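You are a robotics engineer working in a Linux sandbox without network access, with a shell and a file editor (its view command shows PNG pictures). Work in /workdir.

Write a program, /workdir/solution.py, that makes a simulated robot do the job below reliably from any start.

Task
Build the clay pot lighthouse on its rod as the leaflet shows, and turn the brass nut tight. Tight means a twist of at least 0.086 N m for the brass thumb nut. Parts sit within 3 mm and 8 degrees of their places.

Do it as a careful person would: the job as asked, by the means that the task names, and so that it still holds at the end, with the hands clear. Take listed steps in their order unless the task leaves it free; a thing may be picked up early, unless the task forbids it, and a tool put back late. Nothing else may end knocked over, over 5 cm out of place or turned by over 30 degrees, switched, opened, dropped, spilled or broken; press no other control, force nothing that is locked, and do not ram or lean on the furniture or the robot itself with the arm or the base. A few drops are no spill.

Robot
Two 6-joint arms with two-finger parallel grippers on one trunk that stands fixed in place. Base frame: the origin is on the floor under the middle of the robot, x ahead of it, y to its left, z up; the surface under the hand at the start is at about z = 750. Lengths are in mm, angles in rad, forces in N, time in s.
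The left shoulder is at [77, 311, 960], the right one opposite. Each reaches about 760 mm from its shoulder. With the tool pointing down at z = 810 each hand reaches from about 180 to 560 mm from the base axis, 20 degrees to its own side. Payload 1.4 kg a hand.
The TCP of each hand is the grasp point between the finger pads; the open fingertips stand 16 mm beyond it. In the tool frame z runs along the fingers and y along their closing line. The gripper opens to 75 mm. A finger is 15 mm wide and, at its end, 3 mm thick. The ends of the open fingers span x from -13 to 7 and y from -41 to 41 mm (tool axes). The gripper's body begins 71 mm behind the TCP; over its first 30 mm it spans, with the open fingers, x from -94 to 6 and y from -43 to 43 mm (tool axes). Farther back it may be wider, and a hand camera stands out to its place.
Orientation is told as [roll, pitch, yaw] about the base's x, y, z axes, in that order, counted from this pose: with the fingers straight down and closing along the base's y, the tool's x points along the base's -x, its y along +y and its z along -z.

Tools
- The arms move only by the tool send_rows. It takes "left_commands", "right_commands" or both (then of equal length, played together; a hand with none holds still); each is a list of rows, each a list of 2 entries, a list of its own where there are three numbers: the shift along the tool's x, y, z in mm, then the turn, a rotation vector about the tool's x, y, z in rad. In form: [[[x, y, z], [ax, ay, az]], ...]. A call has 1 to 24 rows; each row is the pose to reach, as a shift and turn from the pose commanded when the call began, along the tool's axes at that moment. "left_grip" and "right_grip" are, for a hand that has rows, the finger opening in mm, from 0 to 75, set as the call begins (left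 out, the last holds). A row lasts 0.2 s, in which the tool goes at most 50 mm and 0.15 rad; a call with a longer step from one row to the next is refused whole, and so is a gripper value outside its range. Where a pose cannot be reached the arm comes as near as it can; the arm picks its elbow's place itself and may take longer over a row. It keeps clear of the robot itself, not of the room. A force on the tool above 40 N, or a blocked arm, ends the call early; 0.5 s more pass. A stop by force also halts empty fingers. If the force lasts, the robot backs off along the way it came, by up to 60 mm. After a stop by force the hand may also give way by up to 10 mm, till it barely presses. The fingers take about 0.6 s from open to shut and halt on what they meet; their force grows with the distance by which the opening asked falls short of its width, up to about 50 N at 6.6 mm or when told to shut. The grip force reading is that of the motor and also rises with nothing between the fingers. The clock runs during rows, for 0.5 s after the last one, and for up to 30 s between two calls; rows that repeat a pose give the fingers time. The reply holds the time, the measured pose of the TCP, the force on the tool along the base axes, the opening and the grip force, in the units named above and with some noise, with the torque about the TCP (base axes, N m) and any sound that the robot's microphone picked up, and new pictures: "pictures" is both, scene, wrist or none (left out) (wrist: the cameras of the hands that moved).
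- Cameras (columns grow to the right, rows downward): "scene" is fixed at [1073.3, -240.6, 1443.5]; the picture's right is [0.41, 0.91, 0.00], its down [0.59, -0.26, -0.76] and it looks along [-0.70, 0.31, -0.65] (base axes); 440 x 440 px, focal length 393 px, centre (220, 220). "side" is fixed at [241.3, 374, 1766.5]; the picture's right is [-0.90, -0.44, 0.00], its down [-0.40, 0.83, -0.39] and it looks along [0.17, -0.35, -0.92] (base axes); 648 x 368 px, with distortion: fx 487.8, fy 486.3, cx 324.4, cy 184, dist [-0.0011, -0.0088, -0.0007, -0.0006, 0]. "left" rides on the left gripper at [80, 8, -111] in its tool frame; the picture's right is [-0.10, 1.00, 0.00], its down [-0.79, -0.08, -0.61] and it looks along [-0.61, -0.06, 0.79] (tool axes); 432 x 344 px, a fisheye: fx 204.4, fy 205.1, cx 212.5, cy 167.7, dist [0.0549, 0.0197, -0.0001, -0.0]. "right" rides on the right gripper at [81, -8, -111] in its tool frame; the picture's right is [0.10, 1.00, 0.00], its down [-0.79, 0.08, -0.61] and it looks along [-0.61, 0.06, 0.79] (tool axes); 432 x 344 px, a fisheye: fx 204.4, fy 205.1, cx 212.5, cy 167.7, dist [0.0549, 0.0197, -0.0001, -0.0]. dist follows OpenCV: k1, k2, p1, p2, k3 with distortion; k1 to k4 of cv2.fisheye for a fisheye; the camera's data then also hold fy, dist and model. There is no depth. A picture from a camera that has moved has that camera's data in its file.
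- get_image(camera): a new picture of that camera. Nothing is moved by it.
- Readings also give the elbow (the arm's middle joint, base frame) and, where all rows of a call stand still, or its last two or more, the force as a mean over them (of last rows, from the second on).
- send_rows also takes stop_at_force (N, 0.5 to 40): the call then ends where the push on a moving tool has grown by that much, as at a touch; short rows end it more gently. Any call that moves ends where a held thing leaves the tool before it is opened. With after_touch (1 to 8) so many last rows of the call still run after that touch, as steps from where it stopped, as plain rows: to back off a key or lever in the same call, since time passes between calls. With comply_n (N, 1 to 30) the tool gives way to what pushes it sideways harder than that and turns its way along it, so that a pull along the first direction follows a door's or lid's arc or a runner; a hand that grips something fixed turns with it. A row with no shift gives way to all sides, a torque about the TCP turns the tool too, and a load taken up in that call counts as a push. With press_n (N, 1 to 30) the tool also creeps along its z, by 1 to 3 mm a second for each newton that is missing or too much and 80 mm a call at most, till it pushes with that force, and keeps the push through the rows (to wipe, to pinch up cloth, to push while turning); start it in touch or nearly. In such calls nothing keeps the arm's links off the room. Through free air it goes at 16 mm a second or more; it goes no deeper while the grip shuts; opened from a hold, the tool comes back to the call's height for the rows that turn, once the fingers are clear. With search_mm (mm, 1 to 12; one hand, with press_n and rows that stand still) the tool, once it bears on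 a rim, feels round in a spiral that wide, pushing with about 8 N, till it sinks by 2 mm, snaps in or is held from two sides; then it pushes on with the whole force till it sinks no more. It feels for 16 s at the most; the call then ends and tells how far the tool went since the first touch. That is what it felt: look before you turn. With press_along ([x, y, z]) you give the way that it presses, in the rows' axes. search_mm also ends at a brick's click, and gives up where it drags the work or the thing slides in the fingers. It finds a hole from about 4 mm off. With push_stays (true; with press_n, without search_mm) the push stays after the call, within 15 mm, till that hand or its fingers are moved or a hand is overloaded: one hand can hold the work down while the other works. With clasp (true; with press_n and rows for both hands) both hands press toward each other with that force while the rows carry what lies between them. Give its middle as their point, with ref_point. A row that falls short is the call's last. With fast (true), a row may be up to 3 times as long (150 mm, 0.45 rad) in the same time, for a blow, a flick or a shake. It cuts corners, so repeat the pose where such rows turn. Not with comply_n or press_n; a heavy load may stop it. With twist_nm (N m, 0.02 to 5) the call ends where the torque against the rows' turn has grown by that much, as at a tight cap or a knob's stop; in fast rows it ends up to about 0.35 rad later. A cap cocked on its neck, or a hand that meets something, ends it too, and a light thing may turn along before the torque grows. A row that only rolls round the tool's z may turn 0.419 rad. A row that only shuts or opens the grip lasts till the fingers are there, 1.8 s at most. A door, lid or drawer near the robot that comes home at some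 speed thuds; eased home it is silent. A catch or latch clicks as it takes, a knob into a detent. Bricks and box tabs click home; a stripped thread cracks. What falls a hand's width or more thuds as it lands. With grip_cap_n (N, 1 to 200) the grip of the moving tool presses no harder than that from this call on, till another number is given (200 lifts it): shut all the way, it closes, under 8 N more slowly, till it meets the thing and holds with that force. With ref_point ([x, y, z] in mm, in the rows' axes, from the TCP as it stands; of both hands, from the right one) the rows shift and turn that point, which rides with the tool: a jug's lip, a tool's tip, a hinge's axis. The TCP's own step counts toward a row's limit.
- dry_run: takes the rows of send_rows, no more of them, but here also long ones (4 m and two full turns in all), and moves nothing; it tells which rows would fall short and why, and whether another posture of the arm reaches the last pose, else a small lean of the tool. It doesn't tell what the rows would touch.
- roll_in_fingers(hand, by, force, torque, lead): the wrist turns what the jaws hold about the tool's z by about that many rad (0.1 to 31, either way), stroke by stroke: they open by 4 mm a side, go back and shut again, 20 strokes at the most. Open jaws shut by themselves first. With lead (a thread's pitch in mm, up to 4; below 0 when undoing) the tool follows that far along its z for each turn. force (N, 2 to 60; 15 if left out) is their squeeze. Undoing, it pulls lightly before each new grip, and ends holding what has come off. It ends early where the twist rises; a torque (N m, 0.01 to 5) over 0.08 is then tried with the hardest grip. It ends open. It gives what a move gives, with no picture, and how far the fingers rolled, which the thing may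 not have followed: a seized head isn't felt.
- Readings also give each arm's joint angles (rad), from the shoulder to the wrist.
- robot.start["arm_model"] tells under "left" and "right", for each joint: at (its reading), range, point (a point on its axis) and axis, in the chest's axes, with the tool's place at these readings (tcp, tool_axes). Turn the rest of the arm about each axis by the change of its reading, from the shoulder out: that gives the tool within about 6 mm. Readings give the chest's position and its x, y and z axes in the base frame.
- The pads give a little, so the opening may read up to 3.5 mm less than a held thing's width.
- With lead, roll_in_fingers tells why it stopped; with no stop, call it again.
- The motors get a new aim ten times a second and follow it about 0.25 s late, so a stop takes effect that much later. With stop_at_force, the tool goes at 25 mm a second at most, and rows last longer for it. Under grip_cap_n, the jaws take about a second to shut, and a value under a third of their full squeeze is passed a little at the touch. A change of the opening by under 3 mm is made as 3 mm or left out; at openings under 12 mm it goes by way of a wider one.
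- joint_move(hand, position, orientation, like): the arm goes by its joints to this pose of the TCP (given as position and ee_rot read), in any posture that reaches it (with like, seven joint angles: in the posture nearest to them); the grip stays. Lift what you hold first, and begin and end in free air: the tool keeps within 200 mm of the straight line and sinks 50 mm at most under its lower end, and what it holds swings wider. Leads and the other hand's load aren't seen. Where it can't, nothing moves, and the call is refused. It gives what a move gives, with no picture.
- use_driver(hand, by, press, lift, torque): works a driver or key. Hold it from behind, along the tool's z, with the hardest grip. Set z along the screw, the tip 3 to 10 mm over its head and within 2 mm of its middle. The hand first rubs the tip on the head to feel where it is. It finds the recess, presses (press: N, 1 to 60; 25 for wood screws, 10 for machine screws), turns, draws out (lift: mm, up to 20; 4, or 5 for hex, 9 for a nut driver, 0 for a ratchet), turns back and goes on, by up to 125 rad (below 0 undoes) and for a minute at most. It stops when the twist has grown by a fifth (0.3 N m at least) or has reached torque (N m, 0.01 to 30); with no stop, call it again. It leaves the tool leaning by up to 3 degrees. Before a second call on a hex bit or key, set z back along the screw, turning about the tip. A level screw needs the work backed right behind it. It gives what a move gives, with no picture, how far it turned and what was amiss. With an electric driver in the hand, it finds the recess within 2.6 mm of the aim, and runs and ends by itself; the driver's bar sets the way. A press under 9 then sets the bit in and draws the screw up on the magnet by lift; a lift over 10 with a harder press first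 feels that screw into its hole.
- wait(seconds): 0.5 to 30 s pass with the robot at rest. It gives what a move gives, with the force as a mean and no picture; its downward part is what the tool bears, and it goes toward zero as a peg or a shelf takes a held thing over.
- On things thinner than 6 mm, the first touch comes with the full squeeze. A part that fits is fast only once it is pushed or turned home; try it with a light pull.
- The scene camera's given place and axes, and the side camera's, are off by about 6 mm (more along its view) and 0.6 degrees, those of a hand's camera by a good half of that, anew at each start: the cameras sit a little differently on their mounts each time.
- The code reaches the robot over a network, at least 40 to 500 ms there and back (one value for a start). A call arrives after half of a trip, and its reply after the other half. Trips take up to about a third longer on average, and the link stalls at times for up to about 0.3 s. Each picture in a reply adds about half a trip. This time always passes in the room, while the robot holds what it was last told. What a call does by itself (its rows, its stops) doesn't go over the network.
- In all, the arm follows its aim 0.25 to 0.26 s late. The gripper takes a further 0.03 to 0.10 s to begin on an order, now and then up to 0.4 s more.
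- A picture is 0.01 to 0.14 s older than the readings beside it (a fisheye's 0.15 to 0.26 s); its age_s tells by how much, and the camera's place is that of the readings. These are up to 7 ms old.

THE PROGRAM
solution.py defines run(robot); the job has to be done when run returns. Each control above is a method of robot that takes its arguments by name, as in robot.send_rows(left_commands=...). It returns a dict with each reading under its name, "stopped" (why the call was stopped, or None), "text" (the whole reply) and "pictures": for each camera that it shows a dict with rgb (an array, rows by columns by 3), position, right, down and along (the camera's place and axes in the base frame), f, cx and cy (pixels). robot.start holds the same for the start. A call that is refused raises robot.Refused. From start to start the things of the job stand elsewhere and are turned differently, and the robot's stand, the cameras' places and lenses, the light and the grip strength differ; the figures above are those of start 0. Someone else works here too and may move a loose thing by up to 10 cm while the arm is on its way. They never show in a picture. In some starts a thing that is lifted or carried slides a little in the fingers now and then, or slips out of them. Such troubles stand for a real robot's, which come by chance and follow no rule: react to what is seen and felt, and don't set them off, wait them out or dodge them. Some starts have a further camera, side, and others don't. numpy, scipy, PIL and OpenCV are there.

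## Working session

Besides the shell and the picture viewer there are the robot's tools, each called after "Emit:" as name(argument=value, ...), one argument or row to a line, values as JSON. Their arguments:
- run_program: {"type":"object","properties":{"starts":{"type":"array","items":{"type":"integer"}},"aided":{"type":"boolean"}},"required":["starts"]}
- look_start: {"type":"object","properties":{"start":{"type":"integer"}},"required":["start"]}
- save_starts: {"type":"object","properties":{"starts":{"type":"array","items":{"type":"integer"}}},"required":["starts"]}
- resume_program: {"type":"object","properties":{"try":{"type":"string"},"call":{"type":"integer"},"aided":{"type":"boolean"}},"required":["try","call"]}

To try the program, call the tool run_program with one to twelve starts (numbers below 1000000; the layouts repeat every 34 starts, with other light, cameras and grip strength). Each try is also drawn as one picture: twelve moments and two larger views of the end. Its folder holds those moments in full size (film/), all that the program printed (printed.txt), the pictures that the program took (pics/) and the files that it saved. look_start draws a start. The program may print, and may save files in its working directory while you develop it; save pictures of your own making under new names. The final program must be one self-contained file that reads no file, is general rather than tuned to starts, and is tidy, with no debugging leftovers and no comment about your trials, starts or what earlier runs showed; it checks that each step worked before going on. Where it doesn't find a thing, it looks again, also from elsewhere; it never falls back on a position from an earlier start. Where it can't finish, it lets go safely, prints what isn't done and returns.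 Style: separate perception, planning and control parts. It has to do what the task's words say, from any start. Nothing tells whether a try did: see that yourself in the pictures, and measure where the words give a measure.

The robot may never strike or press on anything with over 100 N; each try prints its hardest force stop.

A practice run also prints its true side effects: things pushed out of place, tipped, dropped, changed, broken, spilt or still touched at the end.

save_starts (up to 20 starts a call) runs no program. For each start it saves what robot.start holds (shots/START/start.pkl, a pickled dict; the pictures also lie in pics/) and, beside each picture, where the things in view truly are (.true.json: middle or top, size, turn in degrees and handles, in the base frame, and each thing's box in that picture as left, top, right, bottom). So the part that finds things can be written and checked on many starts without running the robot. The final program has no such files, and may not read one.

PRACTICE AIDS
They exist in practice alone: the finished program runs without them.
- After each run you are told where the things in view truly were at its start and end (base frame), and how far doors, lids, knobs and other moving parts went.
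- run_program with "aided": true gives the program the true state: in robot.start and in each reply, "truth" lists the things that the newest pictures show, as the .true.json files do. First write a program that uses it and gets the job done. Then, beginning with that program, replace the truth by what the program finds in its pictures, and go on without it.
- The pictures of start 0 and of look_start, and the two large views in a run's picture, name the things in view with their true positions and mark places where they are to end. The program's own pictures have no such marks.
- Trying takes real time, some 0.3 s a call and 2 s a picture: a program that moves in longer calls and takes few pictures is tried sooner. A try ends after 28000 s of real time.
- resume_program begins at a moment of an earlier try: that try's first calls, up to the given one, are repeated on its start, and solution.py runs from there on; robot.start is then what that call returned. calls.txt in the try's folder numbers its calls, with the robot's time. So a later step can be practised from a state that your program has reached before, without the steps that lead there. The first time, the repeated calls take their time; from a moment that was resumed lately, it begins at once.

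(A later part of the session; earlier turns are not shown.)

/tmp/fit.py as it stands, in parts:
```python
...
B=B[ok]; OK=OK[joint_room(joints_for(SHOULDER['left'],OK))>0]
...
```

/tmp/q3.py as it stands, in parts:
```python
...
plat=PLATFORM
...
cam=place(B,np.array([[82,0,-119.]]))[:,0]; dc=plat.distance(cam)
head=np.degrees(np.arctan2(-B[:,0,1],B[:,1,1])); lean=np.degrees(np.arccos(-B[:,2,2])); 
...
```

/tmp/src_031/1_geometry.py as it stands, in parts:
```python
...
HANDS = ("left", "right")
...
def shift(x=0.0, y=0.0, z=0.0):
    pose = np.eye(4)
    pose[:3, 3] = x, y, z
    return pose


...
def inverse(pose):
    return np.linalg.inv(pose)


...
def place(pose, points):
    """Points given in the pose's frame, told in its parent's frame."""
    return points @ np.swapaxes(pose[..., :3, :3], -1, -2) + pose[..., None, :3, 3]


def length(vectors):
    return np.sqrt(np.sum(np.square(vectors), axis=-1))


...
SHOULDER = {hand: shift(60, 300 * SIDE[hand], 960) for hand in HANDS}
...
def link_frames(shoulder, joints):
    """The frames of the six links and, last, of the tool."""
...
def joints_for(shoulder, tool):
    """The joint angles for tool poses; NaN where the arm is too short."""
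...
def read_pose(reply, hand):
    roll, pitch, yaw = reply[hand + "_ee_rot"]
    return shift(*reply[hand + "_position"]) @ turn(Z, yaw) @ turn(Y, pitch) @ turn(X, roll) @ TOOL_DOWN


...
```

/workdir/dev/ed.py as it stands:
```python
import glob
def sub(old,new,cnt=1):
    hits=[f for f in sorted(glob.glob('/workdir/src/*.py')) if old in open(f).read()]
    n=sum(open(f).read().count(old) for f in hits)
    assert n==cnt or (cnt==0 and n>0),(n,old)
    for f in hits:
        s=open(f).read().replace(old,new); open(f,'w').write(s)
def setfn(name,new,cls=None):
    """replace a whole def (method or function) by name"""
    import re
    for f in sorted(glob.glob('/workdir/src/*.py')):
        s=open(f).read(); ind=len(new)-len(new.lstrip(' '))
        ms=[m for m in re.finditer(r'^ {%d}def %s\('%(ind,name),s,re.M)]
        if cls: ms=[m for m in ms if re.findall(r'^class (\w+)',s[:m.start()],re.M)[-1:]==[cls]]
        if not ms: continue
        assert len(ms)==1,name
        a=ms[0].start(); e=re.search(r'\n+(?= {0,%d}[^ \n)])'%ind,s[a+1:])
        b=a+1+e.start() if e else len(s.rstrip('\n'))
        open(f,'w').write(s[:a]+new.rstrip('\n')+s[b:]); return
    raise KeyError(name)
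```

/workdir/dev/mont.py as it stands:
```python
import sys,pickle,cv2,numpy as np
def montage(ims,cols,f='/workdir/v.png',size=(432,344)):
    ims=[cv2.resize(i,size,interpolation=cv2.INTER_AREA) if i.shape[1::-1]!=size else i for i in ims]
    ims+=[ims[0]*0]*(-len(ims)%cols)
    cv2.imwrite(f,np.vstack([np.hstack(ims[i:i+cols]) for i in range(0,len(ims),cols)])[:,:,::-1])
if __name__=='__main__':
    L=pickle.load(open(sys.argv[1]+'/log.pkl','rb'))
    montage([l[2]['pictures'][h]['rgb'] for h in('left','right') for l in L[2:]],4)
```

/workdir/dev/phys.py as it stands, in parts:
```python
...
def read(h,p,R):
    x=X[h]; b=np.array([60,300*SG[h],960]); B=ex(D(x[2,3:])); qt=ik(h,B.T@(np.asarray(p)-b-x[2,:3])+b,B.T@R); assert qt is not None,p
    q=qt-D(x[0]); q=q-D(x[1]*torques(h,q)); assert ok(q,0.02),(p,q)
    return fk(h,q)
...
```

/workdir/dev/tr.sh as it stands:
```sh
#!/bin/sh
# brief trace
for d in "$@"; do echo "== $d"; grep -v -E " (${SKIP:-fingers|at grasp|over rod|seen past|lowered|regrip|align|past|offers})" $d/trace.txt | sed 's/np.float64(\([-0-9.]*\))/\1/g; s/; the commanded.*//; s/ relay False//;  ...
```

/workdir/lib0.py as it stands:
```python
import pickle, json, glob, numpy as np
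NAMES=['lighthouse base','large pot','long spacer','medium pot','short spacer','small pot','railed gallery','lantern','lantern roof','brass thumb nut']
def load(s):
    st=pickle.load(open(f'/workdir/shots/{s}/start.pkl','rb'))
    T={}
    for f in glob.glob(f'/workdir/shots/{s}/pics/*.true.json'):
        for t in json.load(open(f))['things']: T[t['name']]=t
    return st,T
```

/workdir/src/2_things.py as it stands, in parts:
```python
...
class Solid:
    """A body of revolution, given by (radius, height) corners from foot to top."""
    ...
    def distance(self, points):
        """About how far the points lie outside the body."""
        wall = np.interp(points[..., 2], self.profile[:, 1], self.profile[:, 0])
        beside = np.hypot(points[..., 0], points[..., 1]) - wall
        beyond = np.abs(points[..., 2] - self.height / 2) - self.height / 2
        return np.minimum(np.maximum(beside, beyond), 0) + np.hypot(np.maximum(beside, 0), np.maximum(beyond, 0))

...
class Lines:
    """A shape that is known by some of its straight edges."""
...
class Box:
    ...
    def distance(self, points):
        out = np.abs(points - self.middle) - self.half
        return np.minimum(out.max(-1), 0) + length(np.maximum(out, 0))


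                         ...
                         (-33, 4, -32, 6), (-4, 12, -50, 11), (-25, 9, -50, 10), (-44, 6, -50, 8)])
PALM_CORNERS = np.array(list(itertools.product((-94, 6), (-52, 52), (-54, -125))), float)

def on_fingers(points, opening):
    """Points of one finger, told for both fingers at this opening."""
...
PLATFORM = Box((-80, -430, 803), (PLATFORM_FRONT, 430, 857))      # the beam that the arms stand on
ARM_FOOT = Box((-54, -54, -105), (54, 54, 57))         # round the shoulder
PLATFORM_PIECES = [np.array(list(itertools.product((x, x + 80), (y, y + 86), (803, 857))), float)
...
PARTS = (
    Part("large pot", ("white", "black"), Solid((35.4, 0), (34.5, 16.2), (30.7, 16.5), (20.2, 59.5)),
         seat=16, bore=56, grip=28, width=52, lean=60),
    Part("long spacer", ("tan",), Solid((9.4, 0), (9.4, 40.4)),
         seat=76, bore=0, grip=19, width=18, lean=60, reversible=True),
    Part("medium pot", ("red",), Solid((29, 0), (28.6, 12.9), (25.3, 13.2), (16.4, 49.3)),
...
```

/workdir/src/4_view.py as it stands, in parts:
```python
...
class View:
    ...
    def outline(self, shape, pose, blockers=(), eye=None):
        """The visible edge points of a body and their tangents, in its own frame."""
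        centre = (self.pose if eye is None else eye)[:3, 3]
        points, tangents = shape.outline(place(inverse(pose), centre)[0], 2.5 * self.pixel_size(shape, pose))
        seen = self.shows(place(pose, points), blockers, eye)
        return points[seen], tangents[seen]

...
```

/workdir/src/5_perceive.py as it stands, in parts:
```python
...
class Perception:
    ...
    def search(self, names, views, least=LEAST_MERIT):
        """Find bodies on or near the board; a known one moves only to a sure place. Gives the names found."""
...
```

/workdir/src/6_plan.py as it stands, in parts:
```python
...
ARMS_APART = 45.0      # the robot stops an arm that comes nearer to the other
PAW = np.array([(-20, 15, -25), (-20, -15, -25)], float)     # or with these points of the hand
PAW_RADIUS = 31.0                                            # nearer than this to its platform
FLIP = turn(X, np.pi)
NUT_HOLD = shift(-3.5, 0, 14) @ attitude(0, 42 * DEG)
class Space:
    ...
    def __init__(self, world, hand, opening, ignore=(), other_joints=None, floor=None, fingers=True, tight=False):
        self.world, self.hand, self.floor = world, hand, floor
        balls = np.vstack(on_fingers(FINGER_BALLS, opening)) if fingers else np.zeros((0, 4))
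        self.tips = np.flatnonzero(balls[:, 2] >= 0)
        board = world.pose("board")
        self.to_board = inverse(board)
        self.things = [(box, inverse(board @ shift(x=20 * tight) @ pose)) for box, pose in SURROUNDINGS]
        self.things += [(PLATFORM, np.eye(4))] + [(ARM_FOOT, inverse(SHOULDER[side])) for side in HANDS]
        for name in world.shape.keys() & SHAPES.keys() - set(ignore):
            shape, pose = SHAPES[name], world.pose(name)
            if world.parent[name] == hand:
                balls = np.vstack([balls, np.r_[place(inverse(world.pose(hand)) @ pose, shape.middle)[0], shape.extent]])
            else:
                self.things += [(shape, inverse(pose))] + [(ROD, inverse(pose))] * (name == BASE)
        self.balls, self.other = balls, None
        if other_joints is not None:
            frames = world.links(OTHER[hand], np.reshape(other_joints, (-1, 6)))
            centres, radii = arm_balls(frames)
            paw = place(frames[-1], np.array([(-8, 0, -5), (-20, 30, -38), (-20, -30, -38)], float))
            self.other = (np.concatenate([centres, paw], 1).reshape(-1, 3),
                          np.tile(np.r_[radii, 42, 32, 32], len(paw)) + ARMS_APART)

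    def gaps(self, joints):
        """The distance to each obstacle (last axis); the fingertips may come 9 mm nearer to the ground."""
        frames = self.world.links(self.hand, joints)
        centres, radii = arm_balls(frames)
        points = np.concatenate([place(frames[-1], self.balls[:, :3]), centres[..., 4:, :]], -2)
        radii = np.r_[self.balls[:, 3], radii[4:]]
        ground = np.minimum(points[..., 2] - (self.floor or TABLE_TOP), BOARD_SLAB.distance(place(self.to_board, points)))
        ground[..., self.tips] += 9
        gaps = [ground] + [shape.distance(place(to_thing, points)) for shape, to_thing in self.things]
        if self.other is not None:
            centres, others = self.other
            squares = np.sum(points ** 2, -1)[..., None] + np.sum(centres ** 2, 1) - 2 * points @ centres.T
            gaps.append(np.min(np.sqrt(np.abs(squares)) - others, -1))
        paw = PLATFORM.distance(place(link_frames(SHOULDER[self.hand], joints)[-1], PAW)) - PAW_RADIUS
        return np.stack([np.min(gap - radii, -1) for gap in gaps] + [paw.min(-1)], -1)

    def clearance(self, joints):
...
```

View /workdir/v.png

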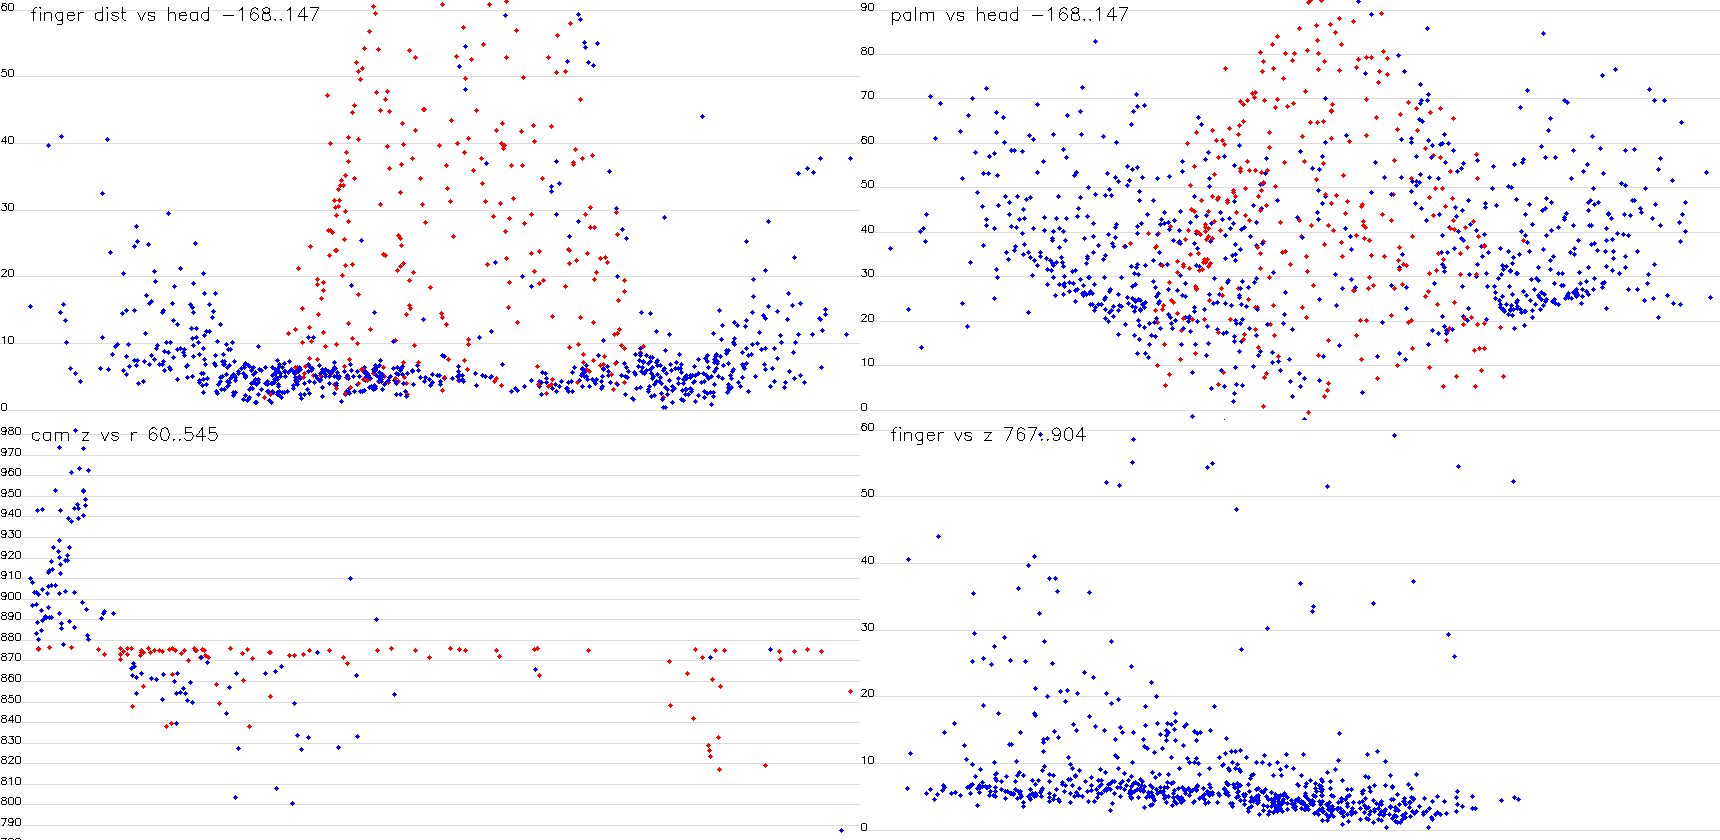

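```bash
cd /workdir && cat > /tmp/q4.py <<'EOF'
src_=open('/tmp/q3.py').read().split("def plot")[0]
exec(src_)
S=SHOULDER['left'][:3,3]
def cyl(P,r,h): # foot
    q=P-S; a=np.hypot(q[...,0],q[...,1])-r; b=q[...,2]-h
    return np.minimum(np.maximum(a,b),0)+np.hypot(np.maximum(a,0),np.maximum(b,0))
def chain(C,n): return np.vstack([np.linspace(a,b,n) for a,b in zip(C,C[1:])])
def model(T,p):
    xb,yb,zb,xt,zt, cx,cz,cy,cr, fr,fh, m, px,py,pz = p
    f=np.vstack([chain(np.array([(6.5,3,16),(6.5,24,-59),(xb,yb,zb),(xt,3,zt),(6.5,3,16)]),8)])
    f=np.vstack(on_fingers(f,75))
    pa=chain(np.array([(6,py,pz),(px,py,pz),(px,-py,pz),(6,-py,pz),(6,py,pz)]),5)
    pa=np.vstack([pa,chain(np.array([(px,py,pz),(px,py,pz-50)]),4),chain(np.array([(px,-py,pz),(px,-py,pz-50)]),4)])
    c=np.array([(cx,cy,cz),(cx,-cy,cz)])
    out=[]
    for pts,r in((f,m),(pa,m),(c,cr)):
        P=place(T,pts); out+=[plat.distance(P).min(-1)-r,cyl(P,fr,fh).min(-1)-r]
    return np.stack(out,-1)
def res(p): return np.r_[model(B,p).min(-1),np.minimum(model(OK,p).min(-1),0)]
p0=np.array([-57,14,-59,-8,16, 82,-119,5,17, 55,57,5,-94,43,-65.])
r=least_squares(res,p0,loss='soft_l1',f_scale=1.5,max_nfev=40,diff_step=1e-3); print(r.cost,r.x.round(1))
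e=model(B,r.x); who=e.argmin(-1); e=e.min(-1)
for k in range(6):
    if (who==k).any(): print(k,(who==k).sum(),np.percentile(e[who==k],[0,2,10,50,90,98,100]).round(1))
for i in np.argsort(-e)[:25]: print(who[i],e[i].round(),B[i,:3,3].round(),head[i].round(),lean[i].round(),rr[i].round(),cam[i,2].round(),np.degrees(joints_for(SHOULDER['left'],B[i])).round())
EOF
python3 /tmp/q4.py | tail -32
```

```text
Counter({('3', "the arm would meet the robot's body"): 1072, 'every row is in reach': 58, ('2, 3', "the arm would meet the robot's body"): 36, ('1, 2, 3', "the arm would meet the robot's body"): 9, ('1, 3', 'the arm is stretched'): 7, ('1, 3', "the arm can't take that pose from this p"): 5, ('1, 2, 3', "the arm can't take that pose from this p"): 4, ('1, 3', 'joint 4 at its end (1 is at the shoulder'): 3, ('1, 2, 3', 'joint 6 at its end (1 is at the shoulder'): 2, ('1, 3', "the arm would meet the robot's body"): 1, ('1, 2, 3', 'the arm is stretched'): 1, ('1', "the arm can't take that pose from this p"): 1, ('1, 2, 3', 'joint 4 at its end (1 is at the shoulder'): 1}) 1091 58
2880.525328004422 [ -67.6   25.   -52.5   -4.2    8.9   82.2 -120.5    0.    19.5   54.1   57.     5.  -118.2   54.9  -55.6]
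0 749 [-4.  -3.1 -2.1 -0.   2.3  5.7 17.1]
2 23 [-12.3 -11.6  -4.    0.5   5.    9.8   9.9]
4 212 [-11.5  -5.9  -3.8  -0.2   9.3  13.2  18.9]
5 107 [-16.  -15.3 -11.9  -0.5  15.1  18.9  20.4]
5 20.0 [246. 372. 871.] 38.0 16.0 95.0 963.0 [ 24. -18.  54.  37.   0. -14.]
5 19.0 [229. 325. 838.] 32.0 5.0 93.0 949.0 [ 12.  -9.  56.  37.   1. -20.]
5 19.0 [256. 222. 867.] -1.0 44.0 93.0 895.0 [-35. -39.  74.  16.  23. -26.]
4 19.0 [243. 200. 840.] -3.0 33.0 104.0 894.0 [-36. -25.  70.  15.  17. -29.]
5 19.0 [228. 319. 837.] 32.0 7.0 93.0 946.0 [ 10. -11.  58.  37.   3. -22.]
5 18.0 [210. 247. 835.] 7.0 1.0 92.0 953.0 [-14.  -7.  56.  40.   0. -21.]
5 18.0 [244. 271. 851.] 14.0 17.0 92.0 941.0 [ -9. -19.  60.  33.   6. -22.]
5 18.0 [230. 324. 848.] 35.0 9.0 92.0 952.0 [ 12. -15.  58.  38.   1. -23.]
5 18.0 [260. 293. 904.] 19.0 27.0 92.0 973.0 [ -4. -31.  55.  40.   9. -22.]
4 18.0 [232. 284. 860.] 34.0 42.0 109.0 893.0 [-29. -39.  72.  34.  37. -56.]
4 18.0 [228. 303. 861.] 39.0 43.0 104.0 893.0 [-25. -41.  73.  36.  37. -56.]
5 17.0 [238. 381. 862.] -1.0 41.0 91.0 898.0 [ 38. -40.  73.  22. -23.  32.]
0 17.0 [218. 220. 810.] 11.0 20.0 109.0 895.0 [-29. -15.  69.  21.  12. -38.]
5 16.0 [206. 228. 844.] 8.0 26.0 90.0 914.0 [-33. -34.  70.  32.  16. -38.]
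4 16.0 [241. 215. 825.] -1.0 28.0 102.0 891.0 [-35. -17.  68.  17.  19. -29.]
5 15.0 [234. 328. 852.] 21.0 5.0 89.0 964.0 [ 11.  -8.  52.  42.   1. -11.]
5 15.0 [246. 337. 842.] 15.0 10.0 89.0 944.0 [10. -9. 55. 34.  2. -4.]
5 15.0 [270. 287. 887.] -0.0 24.0 89.0 963.0 [ -7. -23.  55.  35.   5.  -5.]
5 14.0 [252. 332. 844.] 17.0 14.0 88.0 939.0 [ 10. -12.  57.  31.   2.  -7.]
5 14.0 [253. 297. 847.] -2.0 13.0 88.0 946.0 [  2. -11.  55.  34.  -4.   3.]
5 13.0 [223. 305. 866.] 21.0 2.0 87.0 982.0 [  5. -10.  50.  48.   0. -15.]
4 13.0 [282. 337. 805.] 48.0 35.0 149.0 855.0 [ -4.  -6.  68.   7.  29. -46.]
4 13.0 [ 262. -227.  782.] -45.0 61.0 437.0 770.0 [-76.  51.   9. -26.  29. -14.]
4 13.0 [259. 202. 782.] 61.0 35.0 254.0 833.0 [ -41.   13.   53.   32.   34. -105.]
5 13.0 [223. 409. 803.] 24.0 20.0 87.0 888.0 [39. -8. 66. 14. -9. 12.]
```

```bash
cd /workdir && cat > /tmp/q5.py <<'EOF'
exec(open('/workdir/dev/lib.py').read())
import re
def chain(C,n): return np.vstack([np.linspace(a,b,n) for a,b in zip(C,C[1:])])
f=chain(np.array([(6.5,3,16),(6.5,24,-59),(-67,25,-53),(-6,3,12),(6.5,3,16)]),8)
for d in sorted(glob.glob('/workdir/runs/03[123]_*')):
    try: L=pickle.load(open(d+'/log.pkl','rb'))
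    except Exception: continue
    for i,(n,k,r) in enumerate(L):
        t=r.get('text','')
        if "robot's body" in t and n=='send_rows':
            h='left' if 'left_commands' in k else 'right'; T=read_pose(r,h); o=r[h+'_gripper_width']
            l=[l for l in t.split('\n') if 'body' in l][0]
            g=lambda o:PLATFORM.distance(place(T,np.vstack(on_fingers(f,o)))).min().round(1)
            cam=place(T,np.array([82,0,-120.]))[0]
            print(d[-11:],i,h,T[:3,3].round(),'o',o,'fing',g(o),g(75),'cam',PLATFORM.distance(cam).round(1),length((cam-SHOULDER[h][:3,3])[:2]).round(),re.search(r'short by[^)]*',l)[0][:40] if 'short by' in l else l[:150])
EOF
python3 /tmp/q5.py; W=170 sh dev/tr.sh runs/033_start80 | tail -50
```

```text
031_start24 54 left [ 206. -227.  841.] o 68.0 fing 7.0 5.4 cam 148.3 497.0 short by 6.0 mm and 0.017 rad
031_start24 70 left [ 208. -225.  833.] o 68.0 fing 7.2 4.8 cam 149.3 497.0 short by 6.0 mm and 0.017 rad
031_start24 86 left [ 206. -225.  837.] o 68.0 fing 5.7 3.4 cam 147.7 496.0 short by 10.0 mm and 0.035 rad
032_start24 179 right [202. 173. 793.] o 62.9 fing 8.2 6.4 cam 174.0 509.0 short by 10.0 mm and 0.017 rad
032_start24 184 right [202. 175. 792.] o 62.9 fing 11.2 9.6 cam 176.3 517.0 short by 4.0 mm and 0.0 rad
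032_start24 189 right [202. 167. 786.] o 62.9 fing 10.9 8.6 cam 173.5 493.0 short by 8.0 mm and 0.0 rad
032_start24 195 right [200. 178. 817.] o 62.9 fing 7.5 6.6 cam 167.8 528.0 short by 8.0 mm and 0.0 rad
032_start24 201 right [197. 173. 795.] o 62.9 fing 9.7 8.1 cam 172.9 513.0 short by 11.0 mm and 0.0 rad
032_start24 208 right [199. 169. 812.] o 62.9 fing 6.3 5.4 cam 165.7 522.0 short by 5.0 mm and 0.0 rad
032_start24 218 right [196. 178. 784.] o 62.9 fing 11.1 9.5 cam 173.1 517.0 short by 5.0 mm and 0.0 rad
032_start24 225 right [201. 174. 812.] o 62.9 fing 7.9 7.4 cam 167.9 527.0 short by 19.0 mm and 0.0 rad
032_start24 231 right [196. 172. 783.] o 62.9 fing 12.4 10.8 cam 174.0 513.0 short by 3.0 mm and 0.0 rad
032_start24 233 right [196. 172. 780.] o 62.9 fing 12.3 10.8 cam 173.9 514.0 short by 3.0 mm and 0.0 rad
033_start74 159 right [ 163. -480.  780.] o 45.8 fing 3.6 -6.5 cam 86.3 219.0 short by 6.0 mm and 0.0 rad
033_start76 222 left [215. 414. 803.] o 52.8 fing 4.0 -3.0 cam 93.7 195.0 short by 10.0 mm and 0.0 rad
033_start80 168 left [210. 309. 807.] o 62.7 fing 6.6 2.1 cam 66.8 116.0 short by 11.0 mm and 0.0 rad
033_start80 173 left [207. 308. 794.] o 62.7 fing 4.0 -0.2 cam 53.0 103.0 short by 14.0 mm and 0.0 rad
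033_start80 178 left [205. 310. 818.] o 62.7 fing 4.6 0.1 cam 79.6 115.0 short by 11.0 mm and 0.0 rad
033_start80 183 left [205. 307. 814.] o 62.7 fing 6.2 2.0 cam 72.9 101.0 short by 10.0 mm and 0.0 rad
033_start80 188 left [208. 311. 816.] o 62.7 fing 6.5 2.0 cam 76.3 116.0 short by 12.0 mm and 0.0 rad
033_start80 193 left [203. 307. 816.] o 62.7 fing 4.5 0.3 cam 75.3 100.0 short by 5.0 mm and 0.0 rad
033_start80 198 left [205. 310. 817.] o 62.7 fing 5.1 0.6 cam 78.6 115.0 short by 13.0 mm and 0.0 rad
033_start80 203 left [203. 308. 820.] o 62.7 fing 5.0 2.2 cam 78.9 100.0 short by 10.0 mm and 0.0 rad
033_start80 208 left [212. 308. 797.] o 62.7 fing 5.4 1.0 cam 57.5 117.0 short by 14.0 mm and 0.0 rad
033_start80 213 left [204. 306. 813.] o 62.7 fing 5.2 1.0 cam 71.6 102.0 short by 16.0 mm and 0.0 rad
033_start80 218 left [209. 312. 808.] o 62.7 fing 6.0 1.5 cam 68.3 118.0 short by 17.0 mm and 0.0 rad
033_start80 223 left [202. 305. 823.] o 62.7 fing 5.2 1.0 cam 82.1 101.0 short by 5.0 mm and 0.0 rad
033_start80 228 left [208. 311. 810.] o 62.7 fing 5.5 2.0 cam 71.1 117.0 short by 13.0 mm and 0.0 rad
033_start80 233 left [203. 308. 816.] o 62.7 fing 4.7 0.5 cam 74.2 101.0 short by 6.0 mm and 0.0 rad
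033_start89 241 left [ 219. -299.  795.] o 73.8 fing 5.4 4.8 cam 115.0 515.0 short by 5.0 mm and 0.0 rad
174/226 TROUBLE the left arm fell short
174/226 grasp small pot left lean 4 cost 41.4 open 63 relay True at [207. 306. 778.] z [ 0. -0.1 -1. ]
177/232 confirm small pot merit 0.98 near 1.01 axis [ 0. -0. 1.] was [0.01 0. 1. ] off [ 0. -0.1 -0.2]
178/234 short ["left hand out of reach, approached as far as the arm can: row 1 (row 1: the arm would meet the robot's body; short by 11.0 mm and 0.0 rad)"]
179/235 TROUBLE the left arm fell short
179/235 grasp small pot left lean 4 cost 43.2 open 63 relay True at [208. 305. 778.] z [ 0. 0. -1.]
182/241 confirm small pot merit 0.94 near 0.93 axis [ 0. -0. 1.] was [0.01 0. 1. ] off [ 0.4 -0.4 -0.4]
183/242 short ["left hand out of reach, approached as far as the arm can: row 2 (row 2: the arm would meet the robot's body; short by 10.0 mm and 0.0 rad)"]
184/244 TROUBLE the left arm fell short
184/244 grasp small pot left lean 4 cost 56.8 open 63 relay True at [207. 306. 778.] z [ 0. -0.1 -1. ]
187/250 confirm small pot merit 0.99 near 1.01 axis [ 0. -0. 1.] was [0.01 0. 1. ] off [ 0.2 0. -0.2]
188/251 short ["left hand out of reach, approached as far as the arm can: row 2 (row 2: the arm would meet the robot's body; short by 12.0 mm and 0.0 rad)"]
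189/253 TROUBLE the left arm fell short
189/253 grasp small pot left lean 4 cost 58.4 open 63 relay True at [208. 306. 778.] z [ 0. 0. -1.]
192/258 confirm small pot merit 0.94 near 0.92 axis [ 0. -0. 1.] was [0.01 0. 1. ] off [ 0.3 -0.6 -0.5]
193/260 short ["left hand out of reach, approached as far as the arm can: row 1 (row 1: the arm would meet the robot's body; short by 5.0 mm and 0.0 rad)"]
194/262 TROUBLE the left arm fell short
194/262 grasp small pot left lean 4 cost 72.0 open 63 relay True at [207. 306. 778.] z [ 0. -0.1 -1. ]
197/267 confirm small pot merit 0.89 near 0.89 axis [-0. -0. 1.] was [0.01 0. 1. ] off [-1. -0.6 -0.4]
198/269 short ["left hand out of reach, approached as far as the arm can: row 2 (row 2: the arm would meet the robot's body; short by 13.0 mm and 0.0 rad)"]
199/271 TROUBLE the left arm fell short
199/271 grasp small pot left lean 4 cost 73.8 open 63 relay True at [208. 305. 778.] z [ 0. 0. -1.]
202/276 confirm small pot merit 0.97 near 0.95 axis [-0. -0. 1.] was [0.01 0. 1. ] off [-0.1 -0.2 -0.5]
203/278 short ["left hand out of reach, approached as far as the arm can: row 1 (row 1: the arm would meet the robot's body; short by 10.0 mm and 0.0 rad)"]
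204/280 TROUBLE the left arm fell short
204/280 grasp small pot left lean 4 cost 87.6 open 63 relay True at [207. 306. 778.] z [ 0. -0.1 -1. ]
207/285 confirm small pot merit 0.93 near 0.95 axis [0. 0. 1.] was [0.01 0. 1. ] off [ 0.2 0.2 -0.3]
208/287 short ["left hand out of reach, approached as far as the arm can: row 3 (row 3: the arm would meet the robot's body; short by 14.0 mm and 0.0 rad)"]
209/289 TROUBLE the left arm fell short
209/289 grasp small pot left lean 4 cost 88.9 open 63 relay True at [208. 305. 778.] z [ 0. 0. -1.]
212/294 confirm small pot merit 0.99 near 0.99 axis [ 0. -0. 1.] was [0.01 0. 1. ] off [ 0.3 -0.4 -0.4]
213/296 short ["left hand out of reach, approached as far as the arm can: row 2 (row 2: the arm would meet the robot's body; short by 16.0 mm and 0.0 rad)"]
214/298 TROUBLE the left arm fell short
214/298 grasp small pot left lean 4 cost 102.9 open 63 relay True at [207. 306. 778.] z [ 0. -0.1 -1. ]
217/303 confirm small pot merit 0.97 near 0.99 axis [ 0. -0. 1.] was [0.01 0. 1. ] off [ 0.3 0. -0.1]
218/305 short ["left hand out of reach, approached as far as the arm can: row 2 (row 2: the arm would meet the robot's body; short by 17.0 mm and 0.0 rad)"]
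219/307 TROUBLE the left arm fell short
219/307 grasp small pot left lean 4 cost 104.2 open 63 relay True at [208. 305. 778.] z [ 0. 0. -1.]
222/312 confirm small pot merit 0.99 near 0.99 axis [-0. -0. 1.] was [0.01 0. 1. ] off [-0.2 -0.2 -0.5]
223/314 short ["left hand out of reach, approached as far as the arm can: row 1 (row 1: the arm would meet the robot's body; short by 5.0 mm and 0.0 rad)"]
224/316 TROUBLE the left arm fell short
224/316 grasp small pot left lean 4 cost 118.2 open 63 relay True at [207. 306. 778.] z [ 0. -0.1 -1. ]
227/321 confirm small pot merit 0.88 near 0.88 axis [-0. -0.01 1. ] was [0.01 0. 1. ] off [-1.1 -0.8 -0.3]
228/323 short ["left hand out of reach, approached as far as the arm can: row 2 (row 2: the arm would meet the robot's body; short by 13.0 mm and 0.0 rad)"]
229/325 TROUBLE the left arm fell short
229/325 grasp small pot left lean 4 cost 119.5 open 63 relay True at [208. 306. 778.] z [ 0. 0. -1.]
232/330 confirm small pot merit 0.96 near 0.95 axis [-0. -0. 1.] was [0.01 0. 1. ] off [-0.3 -0.2 -0.4]
233/332 short ["left hand out of reach, approached as far as the arm can: row 1 (row 1: the arm would meet the robot's body; short by 6.0 mm and 0.0 rad)"]
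234/334 TROUBLE the left arm fell short
236/340 real 703 cpu 54
```

```bash
cd /workdir && cat dev/t_plan.py; cat > /tmp/e2.py <<'EOF'
import sys; sys.path.insert(0,'/workdir/dev')
from ed import *
sub('''PAW = np.array([(-20, 15, -25), (-20, -15, -25)], float)     # or with these points of the hand
PAW_RADIUS = 31.0                                            # nearer than this to its platform
''','''BODY_APART = 4.0       # or whose hand, as the motors read it, comes nearer to its own body
''')
sub('''PALM_CORNERS = np''','''FINGER_RIM = Lines([(6.5, 3, 16), (6.5, 24, -59), (-67, 25, -53), (-6, 3, 12)]).outline(None, 8.0)[0]
CAMERA_BALL = np.array([82, 0, -120, 15.0])
PALM_CORNERS = np''')
sub('''ARM_FOOT = Box((-54, -54, -105), (54, 54, 57))         # round the shoulder''','''ARM_FOOT = Solid((62, 0), (62, 160))                              # stands on it, round the shoulder
ARM_FEET = {hand: shift(z=-103) @ SHOULDER[hand] for hand in HANDS}''')
sub('''[(ARM_FOOT, inverse(SHOULDER[side])) for side in HANDS]''','''[(ARM_FOOT, inverse(ARM_FEET[side])) for side in HANDS]
        self.rims = np.vstack(on_fingers(FINGER_RIM, opening))''')
sub('''        paw = PLATFORM.distance(place(link_frames(SHOULDER[self.hand], joints)[-1], PAW)) - PAW_RADIUS
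        return np.stack([np.min(gap - radii, -1) for gap in gaps] + [paw.min(-1)], -1)
''','''        return np.stack([np.min(gap - radii, -1) for gap in gaps] + [self._gap_to_body(joints)], -1)

    def _gap_to_body(self, joints):
        """How much nearer to its own body the robot would let the hand come."""
        tool = link_frames(SHOULDER[self.hand], joints)[-1]
        camera = place(tool, CAMERA_BALL[:3])[..., 0, :]
        to_camera = np.minimum(PLATFORM.distance(camera), ARM_FOOT.distance(camera - ARM_FEET[self.hand][:3, 3]))
        return np.minimum(PLATFORM.distance(place(tool, self.rims)).min(-1), to_camera - CAMERA_BALL[3]) - BODY_APART
''')
EOF
python3 /tmp/e2.py; python3 dev/t_plan.py 8 12 24 21 1 6 29
```

```text
exec(open('/workdir/dev/lib.py').read())
def true_world(s):
    st,T=load(s); per=Perception(st); w=per.world
    t=T.get('green project board')
    if t: w.put('board',shift(*t['centre'][:2],759)@turn(Z,(t['yaw']+90)*DEG),np.zeros(6),shape=BOARD)
    else:
        V=[per.view(c,p) for c,p in st['pictures'].items() if c not in HANDS]; per.find_board(V); [per.fit_board(v) for v in V]
    w.put(BASE,truth_pose(T['lighthouse base'],0),RESTING_SPREAD,shape=STAND)
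    for p in PARTS:
        t=T[p.name]; c=np.array(t['centre']); lean=t['tilt']*DEG
        out=per.ground(c)[2]
        if t['tilt']==90 and abs(t['size'][0]-t['size'][1])>=0 and s in (2,19,30): out=np.array([-out[1],out[0],0])
        pose=pose_along(out*np.sin(lean)+[0,0,np.cos(lean)],c)@shift(*-p.shape.middle)
        if not lean: pose=truth_pose(t,0)
        w.put(p.name,pose,RESTING_SPREAD,shape=p.shape)
    return per
if __name__=='__main__':
  for s in map(int,sys.argv[1:]):
    per=true_world(s); w=per.world; pl=Planner(w); t0=time.time(); line=''
    for p in PARTS:
        for k in range(3):
            g=pl.fetch(p)
            if g is None: line+=' NONE(%s)'%p.name[:9]; break
            line+=' %s%d:%.0f'%(g.hand[0],np.degrees(np.arccos(-g.hold[2,2])).round(),g.cost)
            if g.set_down is None: break
            line+='>'; w.put(p.name,g.set_down,RESTING_SPREAD)
        if g is not None and g.set_down is None:
            sp,sh,_=pl.mount_spin(g.hand,p,g.hold); B=pl.mount_poses(p,sp,g.hold,sh); O=pl.observe_from(OTHER[g.hand],B)
            if not len(O): line+='!obs'
            elif abs(unit(O[0][:2,2])@unit(B[0,:2,1]))<.75: line+='~'
        w.put(p.name,w.pose(BASE)@shift(z=p.seat),RESTING_SPREAD,BASE)
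    hold=shift(-3.5,0,14)@attitude(0,42*DEG)
    print(s,line,'nut',[round(-np.degrees(np.diff(pl._nut_sweep(h))[0])) for h in HANDS],'%.0fs'%(time.time()-t0),flush=True)Traceback (most recent call last):
  File "/workdir/dev/t_plan.py", line 22, in <module>
    g=pl.fetch(p)
  File "/tmp/sol_7027.py", line 1447, in fetch
    best = self.direct(part, pose)
  File "/tmp/sol_7027.py", line 1396, in direct
    for grasp in self.grasps(part, pose):
                 ~~~~~~~~~~~^^^^^^^^^^^^
  File "/tmp/sol_7027.py", line 1386, in grasps
    cost[from_above] = self._grasp_costs(hand, tools[from_above], space, tight)
                       ~~~~~~~~~~~~~~~~~^^^^^^^^^^^^^^^^^^^^^^^^^^^^^^^^^^^^^^^
  File "/tmp/sol_7027.py", line 1369, in _grasp_costs
    cost = space.cost(stages, least=4 if tight else 8) + 8 * tight
           ~~~~~~~~~~^^^^^^^^^^^^^^^^^^^^^^^^^^^^^^^^^
  File "/tmp/sol_7027.py", line 1193, in cost
    gap = self.clearance(joints[fit]).min(-1)
          ~~~~~~~~~~~~~~^^^^^^^^^^^^^
  File "/tmp/sol_7027.py", line 1184, in clearance
    return self.gaps(joints).min(-1)
           ~~~~~~~~~^^^^^^^^
  File "/tmp/sol_7027.py", line 1174, in gaps
    return np.stack([np.min(gap - radii, -1) for gap in gaps] + [self._gap_to_body(joints)], -1)
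                                                                 ~~~~~~~~~~~~~~~~~^^^^^^^^
  File "/tmp/sol_7027.py", line 1179, in _gap_to_body
    camera = place(tool, CAMERA_BALL[:3])[..., 0, :]
             ~~~~~^^^^^^^^^^^^^^^^^^^^^^^
  File "/tmp/sol_7027.py", line 82, in place
    return points @ np.swapaxes(pose[..., :3, :3], -1, -2) + pose[..., None, :3, 3]
           ~~~~~~~~~~~~~~~~~~~~~~~~~~~~~~~~~~~~~~~~~~~~~~~~^~~~~~~~~~~~~~~~~~~~~~~~
ValueError: operands could not be broadcast together with shapes (1267,3,3) (1267,3,1,3) 
```

```bash
cd /workdir && cat > /tmp/e2.py <<'EOF'
import sys; sys.path.insert(0,'/workdir/dev')
from ed import *
sub('CAMERA_BALL = np.array([82, 0, -120, 15.0])','CAMERA_CENTRE, CAMERA_RADIUS = np.array([82, 0, -120, 1.0]), 15.0')
sub('place(tool, CAMERA_BALL[:3])[..., 0, :]','(tool @ CAMERA_CENTRE)[..., :3]')
sub('CAMERA_BALL[3]','CAMERA_RADIUS')
EOF
python3 /tmp/e2.py; python3 dev/t_plan.py 8 12 24 21 > /tmp/p1.txt 2>&1 & python3 dev/t_plan.py 1 6 29 15 32; wait; cat /tmp/p1.txt
cat > /tmp/near.py <<'EOF'
exec(open('/workdir/dev/lib.py').read())
for s in range(34):
    T=load(s)[1]
    print(s,'base',T['lighthouse base']['centre'][:2],[(p.name,T[p.name]['centre'],T[p.name]['tilt']) for p in PARTS if T[p.name]['centre'][0]<255])
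EOF
python3 /tmp/near.py | grep -v '\[\]'
```

```text
1  l60:0 r56:1 r60:1 l52:6 r48:0 l36:0 l40:0 r36:0 l36:0 nut [130, 130] 4s
6  l64:1 r56:1 l60:1 r12:12 r48:0 r36:0 r48:1 r36:1 r36:1 nut [0, 130] 2s
29  l60:0 r56:4 r60:0 l44:0 l48:0 l36:0 l40:0 l36:0 l36:0 nut [130, 60] 4s
15  l60:0 r60:0 l56:1 r44:0 l48:0 l36:0 l40:0 r48:5 r44:1 nut [120, 90] 3s
32  l60:0 l72:5 r60:0 r44:0 r48:0 r36:0 l52:2 r36:1 NONE(brass thu) nut [0, 130] 3s
8  r60:0 l56:1 l56:2 l44:0 r48:0 r36:0 l12:12> r40:0 r36:0 r36:0 nut [60, 130] 5s
12  l60:1 r56:1 l56:1 r48:4 l4:26> l48:0 r36:1 l40:0 l36:0 r36:0 nut [130, 130] 4s
24  l60:0 l56:1 r60:1 r44:0 r68:16 l44:2 r40:0 r36:0 r36:0 nut [128, 105] 4s
21  r60:2 l56:1 r60:0 l44:0 r48:0 l52:9 r40:0 r36:0 r36:0 nut [130, 130] 3s
1 base [388.0, 32.0] [('short spacer', [201.0, -290.0, 775.0], 0)]
2 base [395.0, -10.0] [('small pot', [234.0, 103.0, 779.0], 0), ('brass thumb nut', [221.0, -262.0, 768.0], 0)]
5 base [540.0, -93.0] [('long spacer', [228.0, -82.0, 770.0], 0)]
6 base [381.0, -268.0] [('short spacer', [172.0, -478.0, 766.0], 0), ('brass thumb nut', [231.0, -395.0, 768.0], 0)]
8 base [464.0, -103.0] [('medium pot', [216.0, -138.0, 784.0], 0), ('short spacer', [242.0, -72.0, 775.0], 0), ('lantern', [213.0, 412.0, 772.0], 0)]
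11 base [457.0, 27.0] [('short spacer', [235.0, 176.0, 775.0], 0), ('railed gallery', [218.0, -222.0, 767.0], 0), ('brass thumb nut', [215.0, -135.0, 768.0], 0)]
12 base [338.0, -7.0] [('medium pot', [234.0, -192.0, 784.0], 0), ('short spacer', [202.0, -16.0, 775.0], 0), ('small pot', [209.0, 308.0, 779.0], 0)]
13 base [388.0, 122.0] [('lantern', [248.0, 360.0, 772.0], 0)]
15 base [490.0, 28.0] [('lantern roof', [241.0, 57.0, 767.0], 27)]
20 base [539.0, -160.0] [('short spacer', [229.0, 13.0, 766.0], 0)]
21 base [395.0, -10.0] [('large pot', [209.0, 191.0, 789.0], 0), ('railed gallery', [215.0, -305.0, 767.0], 0)]
23 base [439.0, 27.0] [('railed gallery', [249.0, -168.0, 767.0], 0), ('lantern', [217.0, 68.0, 763.0], 90)]
24 base [474.0, 19.0] [('long spacer', [250.0, -23.0, 779.0], 0), ('small pot', [185.0, 183.0, 777.0], 20), ('railed gallery', [221.0, -226.0, 767.0], 0)]
25 base [388.0, 154.0] [('brass thumb nut', [232.0, 236.0, 768.0], 0)]
29 base [327.0, 207.0] [('long spacer', [209.0, -9.0, 779.0], 0), ('short spacer', [248.0, -54.0, 775.0], 0)]
30 base [557.0, 268.0] [('small pot', [242.0, 131.0, 779.0], 0), ('brass thumb nut', [247.0, -167.0, 768.0], 0)]
31 base [359.0, 116.0] [('brass thumb nut', [252.0, 88.0, 768.0], 0)]
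```

```bash
cd /workdir && W=190 sh dev/tr.sh runs/033_start76 | tail -42 | head -34; cat dev/tr.sh; cat dev/hard.py
```

```text
222/263 short ["left hand out of reach, approached as far as the arm can: row 4 (row 4: the arm would meet the robot's body; short by 10.0 mm and 0.0 rad)"]
223/265 TROUBLE the left arm fell short
223/265 grasp lantern left lean 12 cost 12.0 open 52 relay True at [211. 412. 788.] z [ 0.2 0. -1. ]
226/271 confirm lantern merit 1.24 near 0.00 axis [ 0. -0. 1.] was [ 0.01 -0. 1. ] off [-0.1 0.1 -0.6]
230/271 found {'lantern': [[0.0, 0.0, 1.0], [210.7, 412.2, 759.0]]}
230/271 grasp lantern left lean 12 cost 12.1 open 52 relay True at [211. 412. 787.] z [ 0.2 0. -1. ]
233/275 confirm lantern merit 1.24 near 0.00 axis [ 0. -0. 1.] was [0. 0. 1.] off [ 0.1 -0. -0. ]
237/275 found {'lantern': [[0.0, 0.0, 1.0], [210.9, 412.2, 759.0]]}
237/275 grasp lantern left lean 12 cost 12.1 open 52 relay True at [211. 412. 787.] z [ 0.2 0. -1. ]
240/279 confirm lantern merit 1.25 near 0.00 axis [ 0. -0. 1.] was [0. 0. 1.] off [ 0.1 -0. -0. ]
244/279 found {'lantern': [[0.0, 0.0, 1.0], [211.0, 412.2, 759.0]]}
244/279 grasp lantern left lean 12 cost 12.1 open 52 relay True at [211. 412. 787.] z [ 0.2 0. -1. ]
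247/283 confirm lantern merit 1.25 near 0.00 axis [ 0. -0. 1.] was [0. 0. 1.] off [ 0.1 -0. -0. ]
251/283 found {'lantern': [[0.0, 0.0, 1.0], [211.0, 412.2, 759.0]]}
251/283 grasp lantern left lean 12 cost 12.1 open 52 relay True at [211. 412. 787.] z [ 0.2 0. -1. ]
254/288 confirm lantern merit 1.25 near 0.00 axis [ 0. -0. 1.] was [0. 0. 1.] off [ 0.1 -0. -0. ]
258/288 found {'lantern': [[0.0, 0.0, 1.0], [211.1, 412.1, 759.0]]}
258/288 grasp lantern left lean 12 cost 12.1 open 52 relay True at [211. 412. 787.] z [ 0.2 0. -1. ]
261/292 confirm lantern merit 1.25 near 0.00 axis [ 0. -0. 1.] was [0. 0. 1.] off [ 0.1 -0. -0. ]
265/292 found {'lantern': [[0.0, 0.0, 1.0], [211.2, 412.1, 759.0]]}
265/292 grasp lantern left lean 12 cost 12.1 open 52 relay True at [211. 412. 787.] z [ 0.2 0. -1. ]
268/296 confirm lantern merit 1.25 near 0.00 axis [ 0. -0. 1.] was [0. 0. 1.] off [ 0.1 -0. -0. ]
272/296 found {'lantern': [[0.0, 0.0, 1.0], [211.2, 412.1, 759.0]]}
272/296 grasp lantern left lean 12 cost 12.1 open 52 relay True at [211. 412. 787.] z [ 0.2 0. -1. ]
275/300 confirm lantern merit 1.25 near 0.00 axis [ 0. -0. 1.] was [0. 0. 1.] off [ 0.1 -0. -0. ]
279/300 found {'lantern': [[0.0, 0.0, 1.0], [211.4, 412.1, 759.0]]}
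279/300 grasp lantern left lean 12 cost 12.1 open 52 relay True at [211. 412. 787.] z [ 0.2 0. -1. ]
282/304 confirm lantern merit 1.24 near 0.00 axis [ 0. -0. 1.] was [0. 0. 1.] off [ 0.1 -0. -0. ]
286/304 found {'lantern': [[0.0, 0.0, 1.0], [211.4, 412.1, 759.0]]}
286/304 grasp lantern left lean 12 cost 12.1 open 52 relay True at [211. 412. 787.] z [ 0.2 0. -1. ]
289/309 confirm lantern merit 1.25 near 0.00 axis [ 0. -0. 1.] was [0. 0. 1.] off [ 0.1 -0. -0. ]
293/309 found {'lantern': [[0.0, 0.0, 1.0], [211.4, 412.0, 759.0]]}
293/309 grasp lantern left lean 12 cost 12.1 open 52 relay True at [211. 412. 787.] z [ 0.2 0. -1. ]
296/313 confirm lantern merit 1.25 near 0.00 axis [ 0. -0. 1.] was [0. 0. 1.] off [ 0.1 -0. -0. ]
#!/bin/sh
# brief trace
for d in "$@"; do echo "== $d"; grep -v -E " (${SKIP:-fingers|at grasp|over rod|seen past|lowered|regrip|align|past|offers})" $d/trace.txt | sed 's/np.float64(\([-0-9.]*\))/\1/g; s/; the commanded.*//; s/ relay False//; s/\[\[\(True\|False\).*\]\] //; s/  */ /g' | cut -c1-${W:-190}; done


def _build(self):
    """dev: only the awkward parts, threaded and put back"""
    w = self.world; self.scout.survey(); pl = self.pilot.planner
    LOG('survey', {p.name[:9]: (w.middle(p).round().tolist(), round(np.degrees(np.arccos(w.pose(p.name)[2, 2])))) if p.name in w.shape else None for p in PARTS if p.name not in w.shape or w.pose(p.name)[2, 2] < .995 or w.pose(p.name)[2, 3] < 755})
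    for part in PARTS:
        if part.name in w.shape:
            g = pl.direct(part, w.pose(part.name))
            if g and g.cost < 5.5 and w.pose(part.name)[2, 2] > .995 and w.pose(part.name)[2, 3] > 755: continue
        for _ in range(6):
            try:
                self.picker.empty_hands()
                if part.name not in w.shape: self.scout.find(part.name); continue
                g = self.picker.pick(part)
                if not g: continue
                if g.set_down is not None: self.picker.set_down(g); continue
                spin = self.stacker.bring_over_rod(g.hand, part)
                if part is NUT: self.stacker.align(g.hand, part, spin)
                else: self.stacker.thread(g.hand, part, spin)
                LOG('OK', part.name); self.picker.empty_hands(); break
            except Trouble as t: LOG('TROUBLE', t)
Builder.build = _build
```

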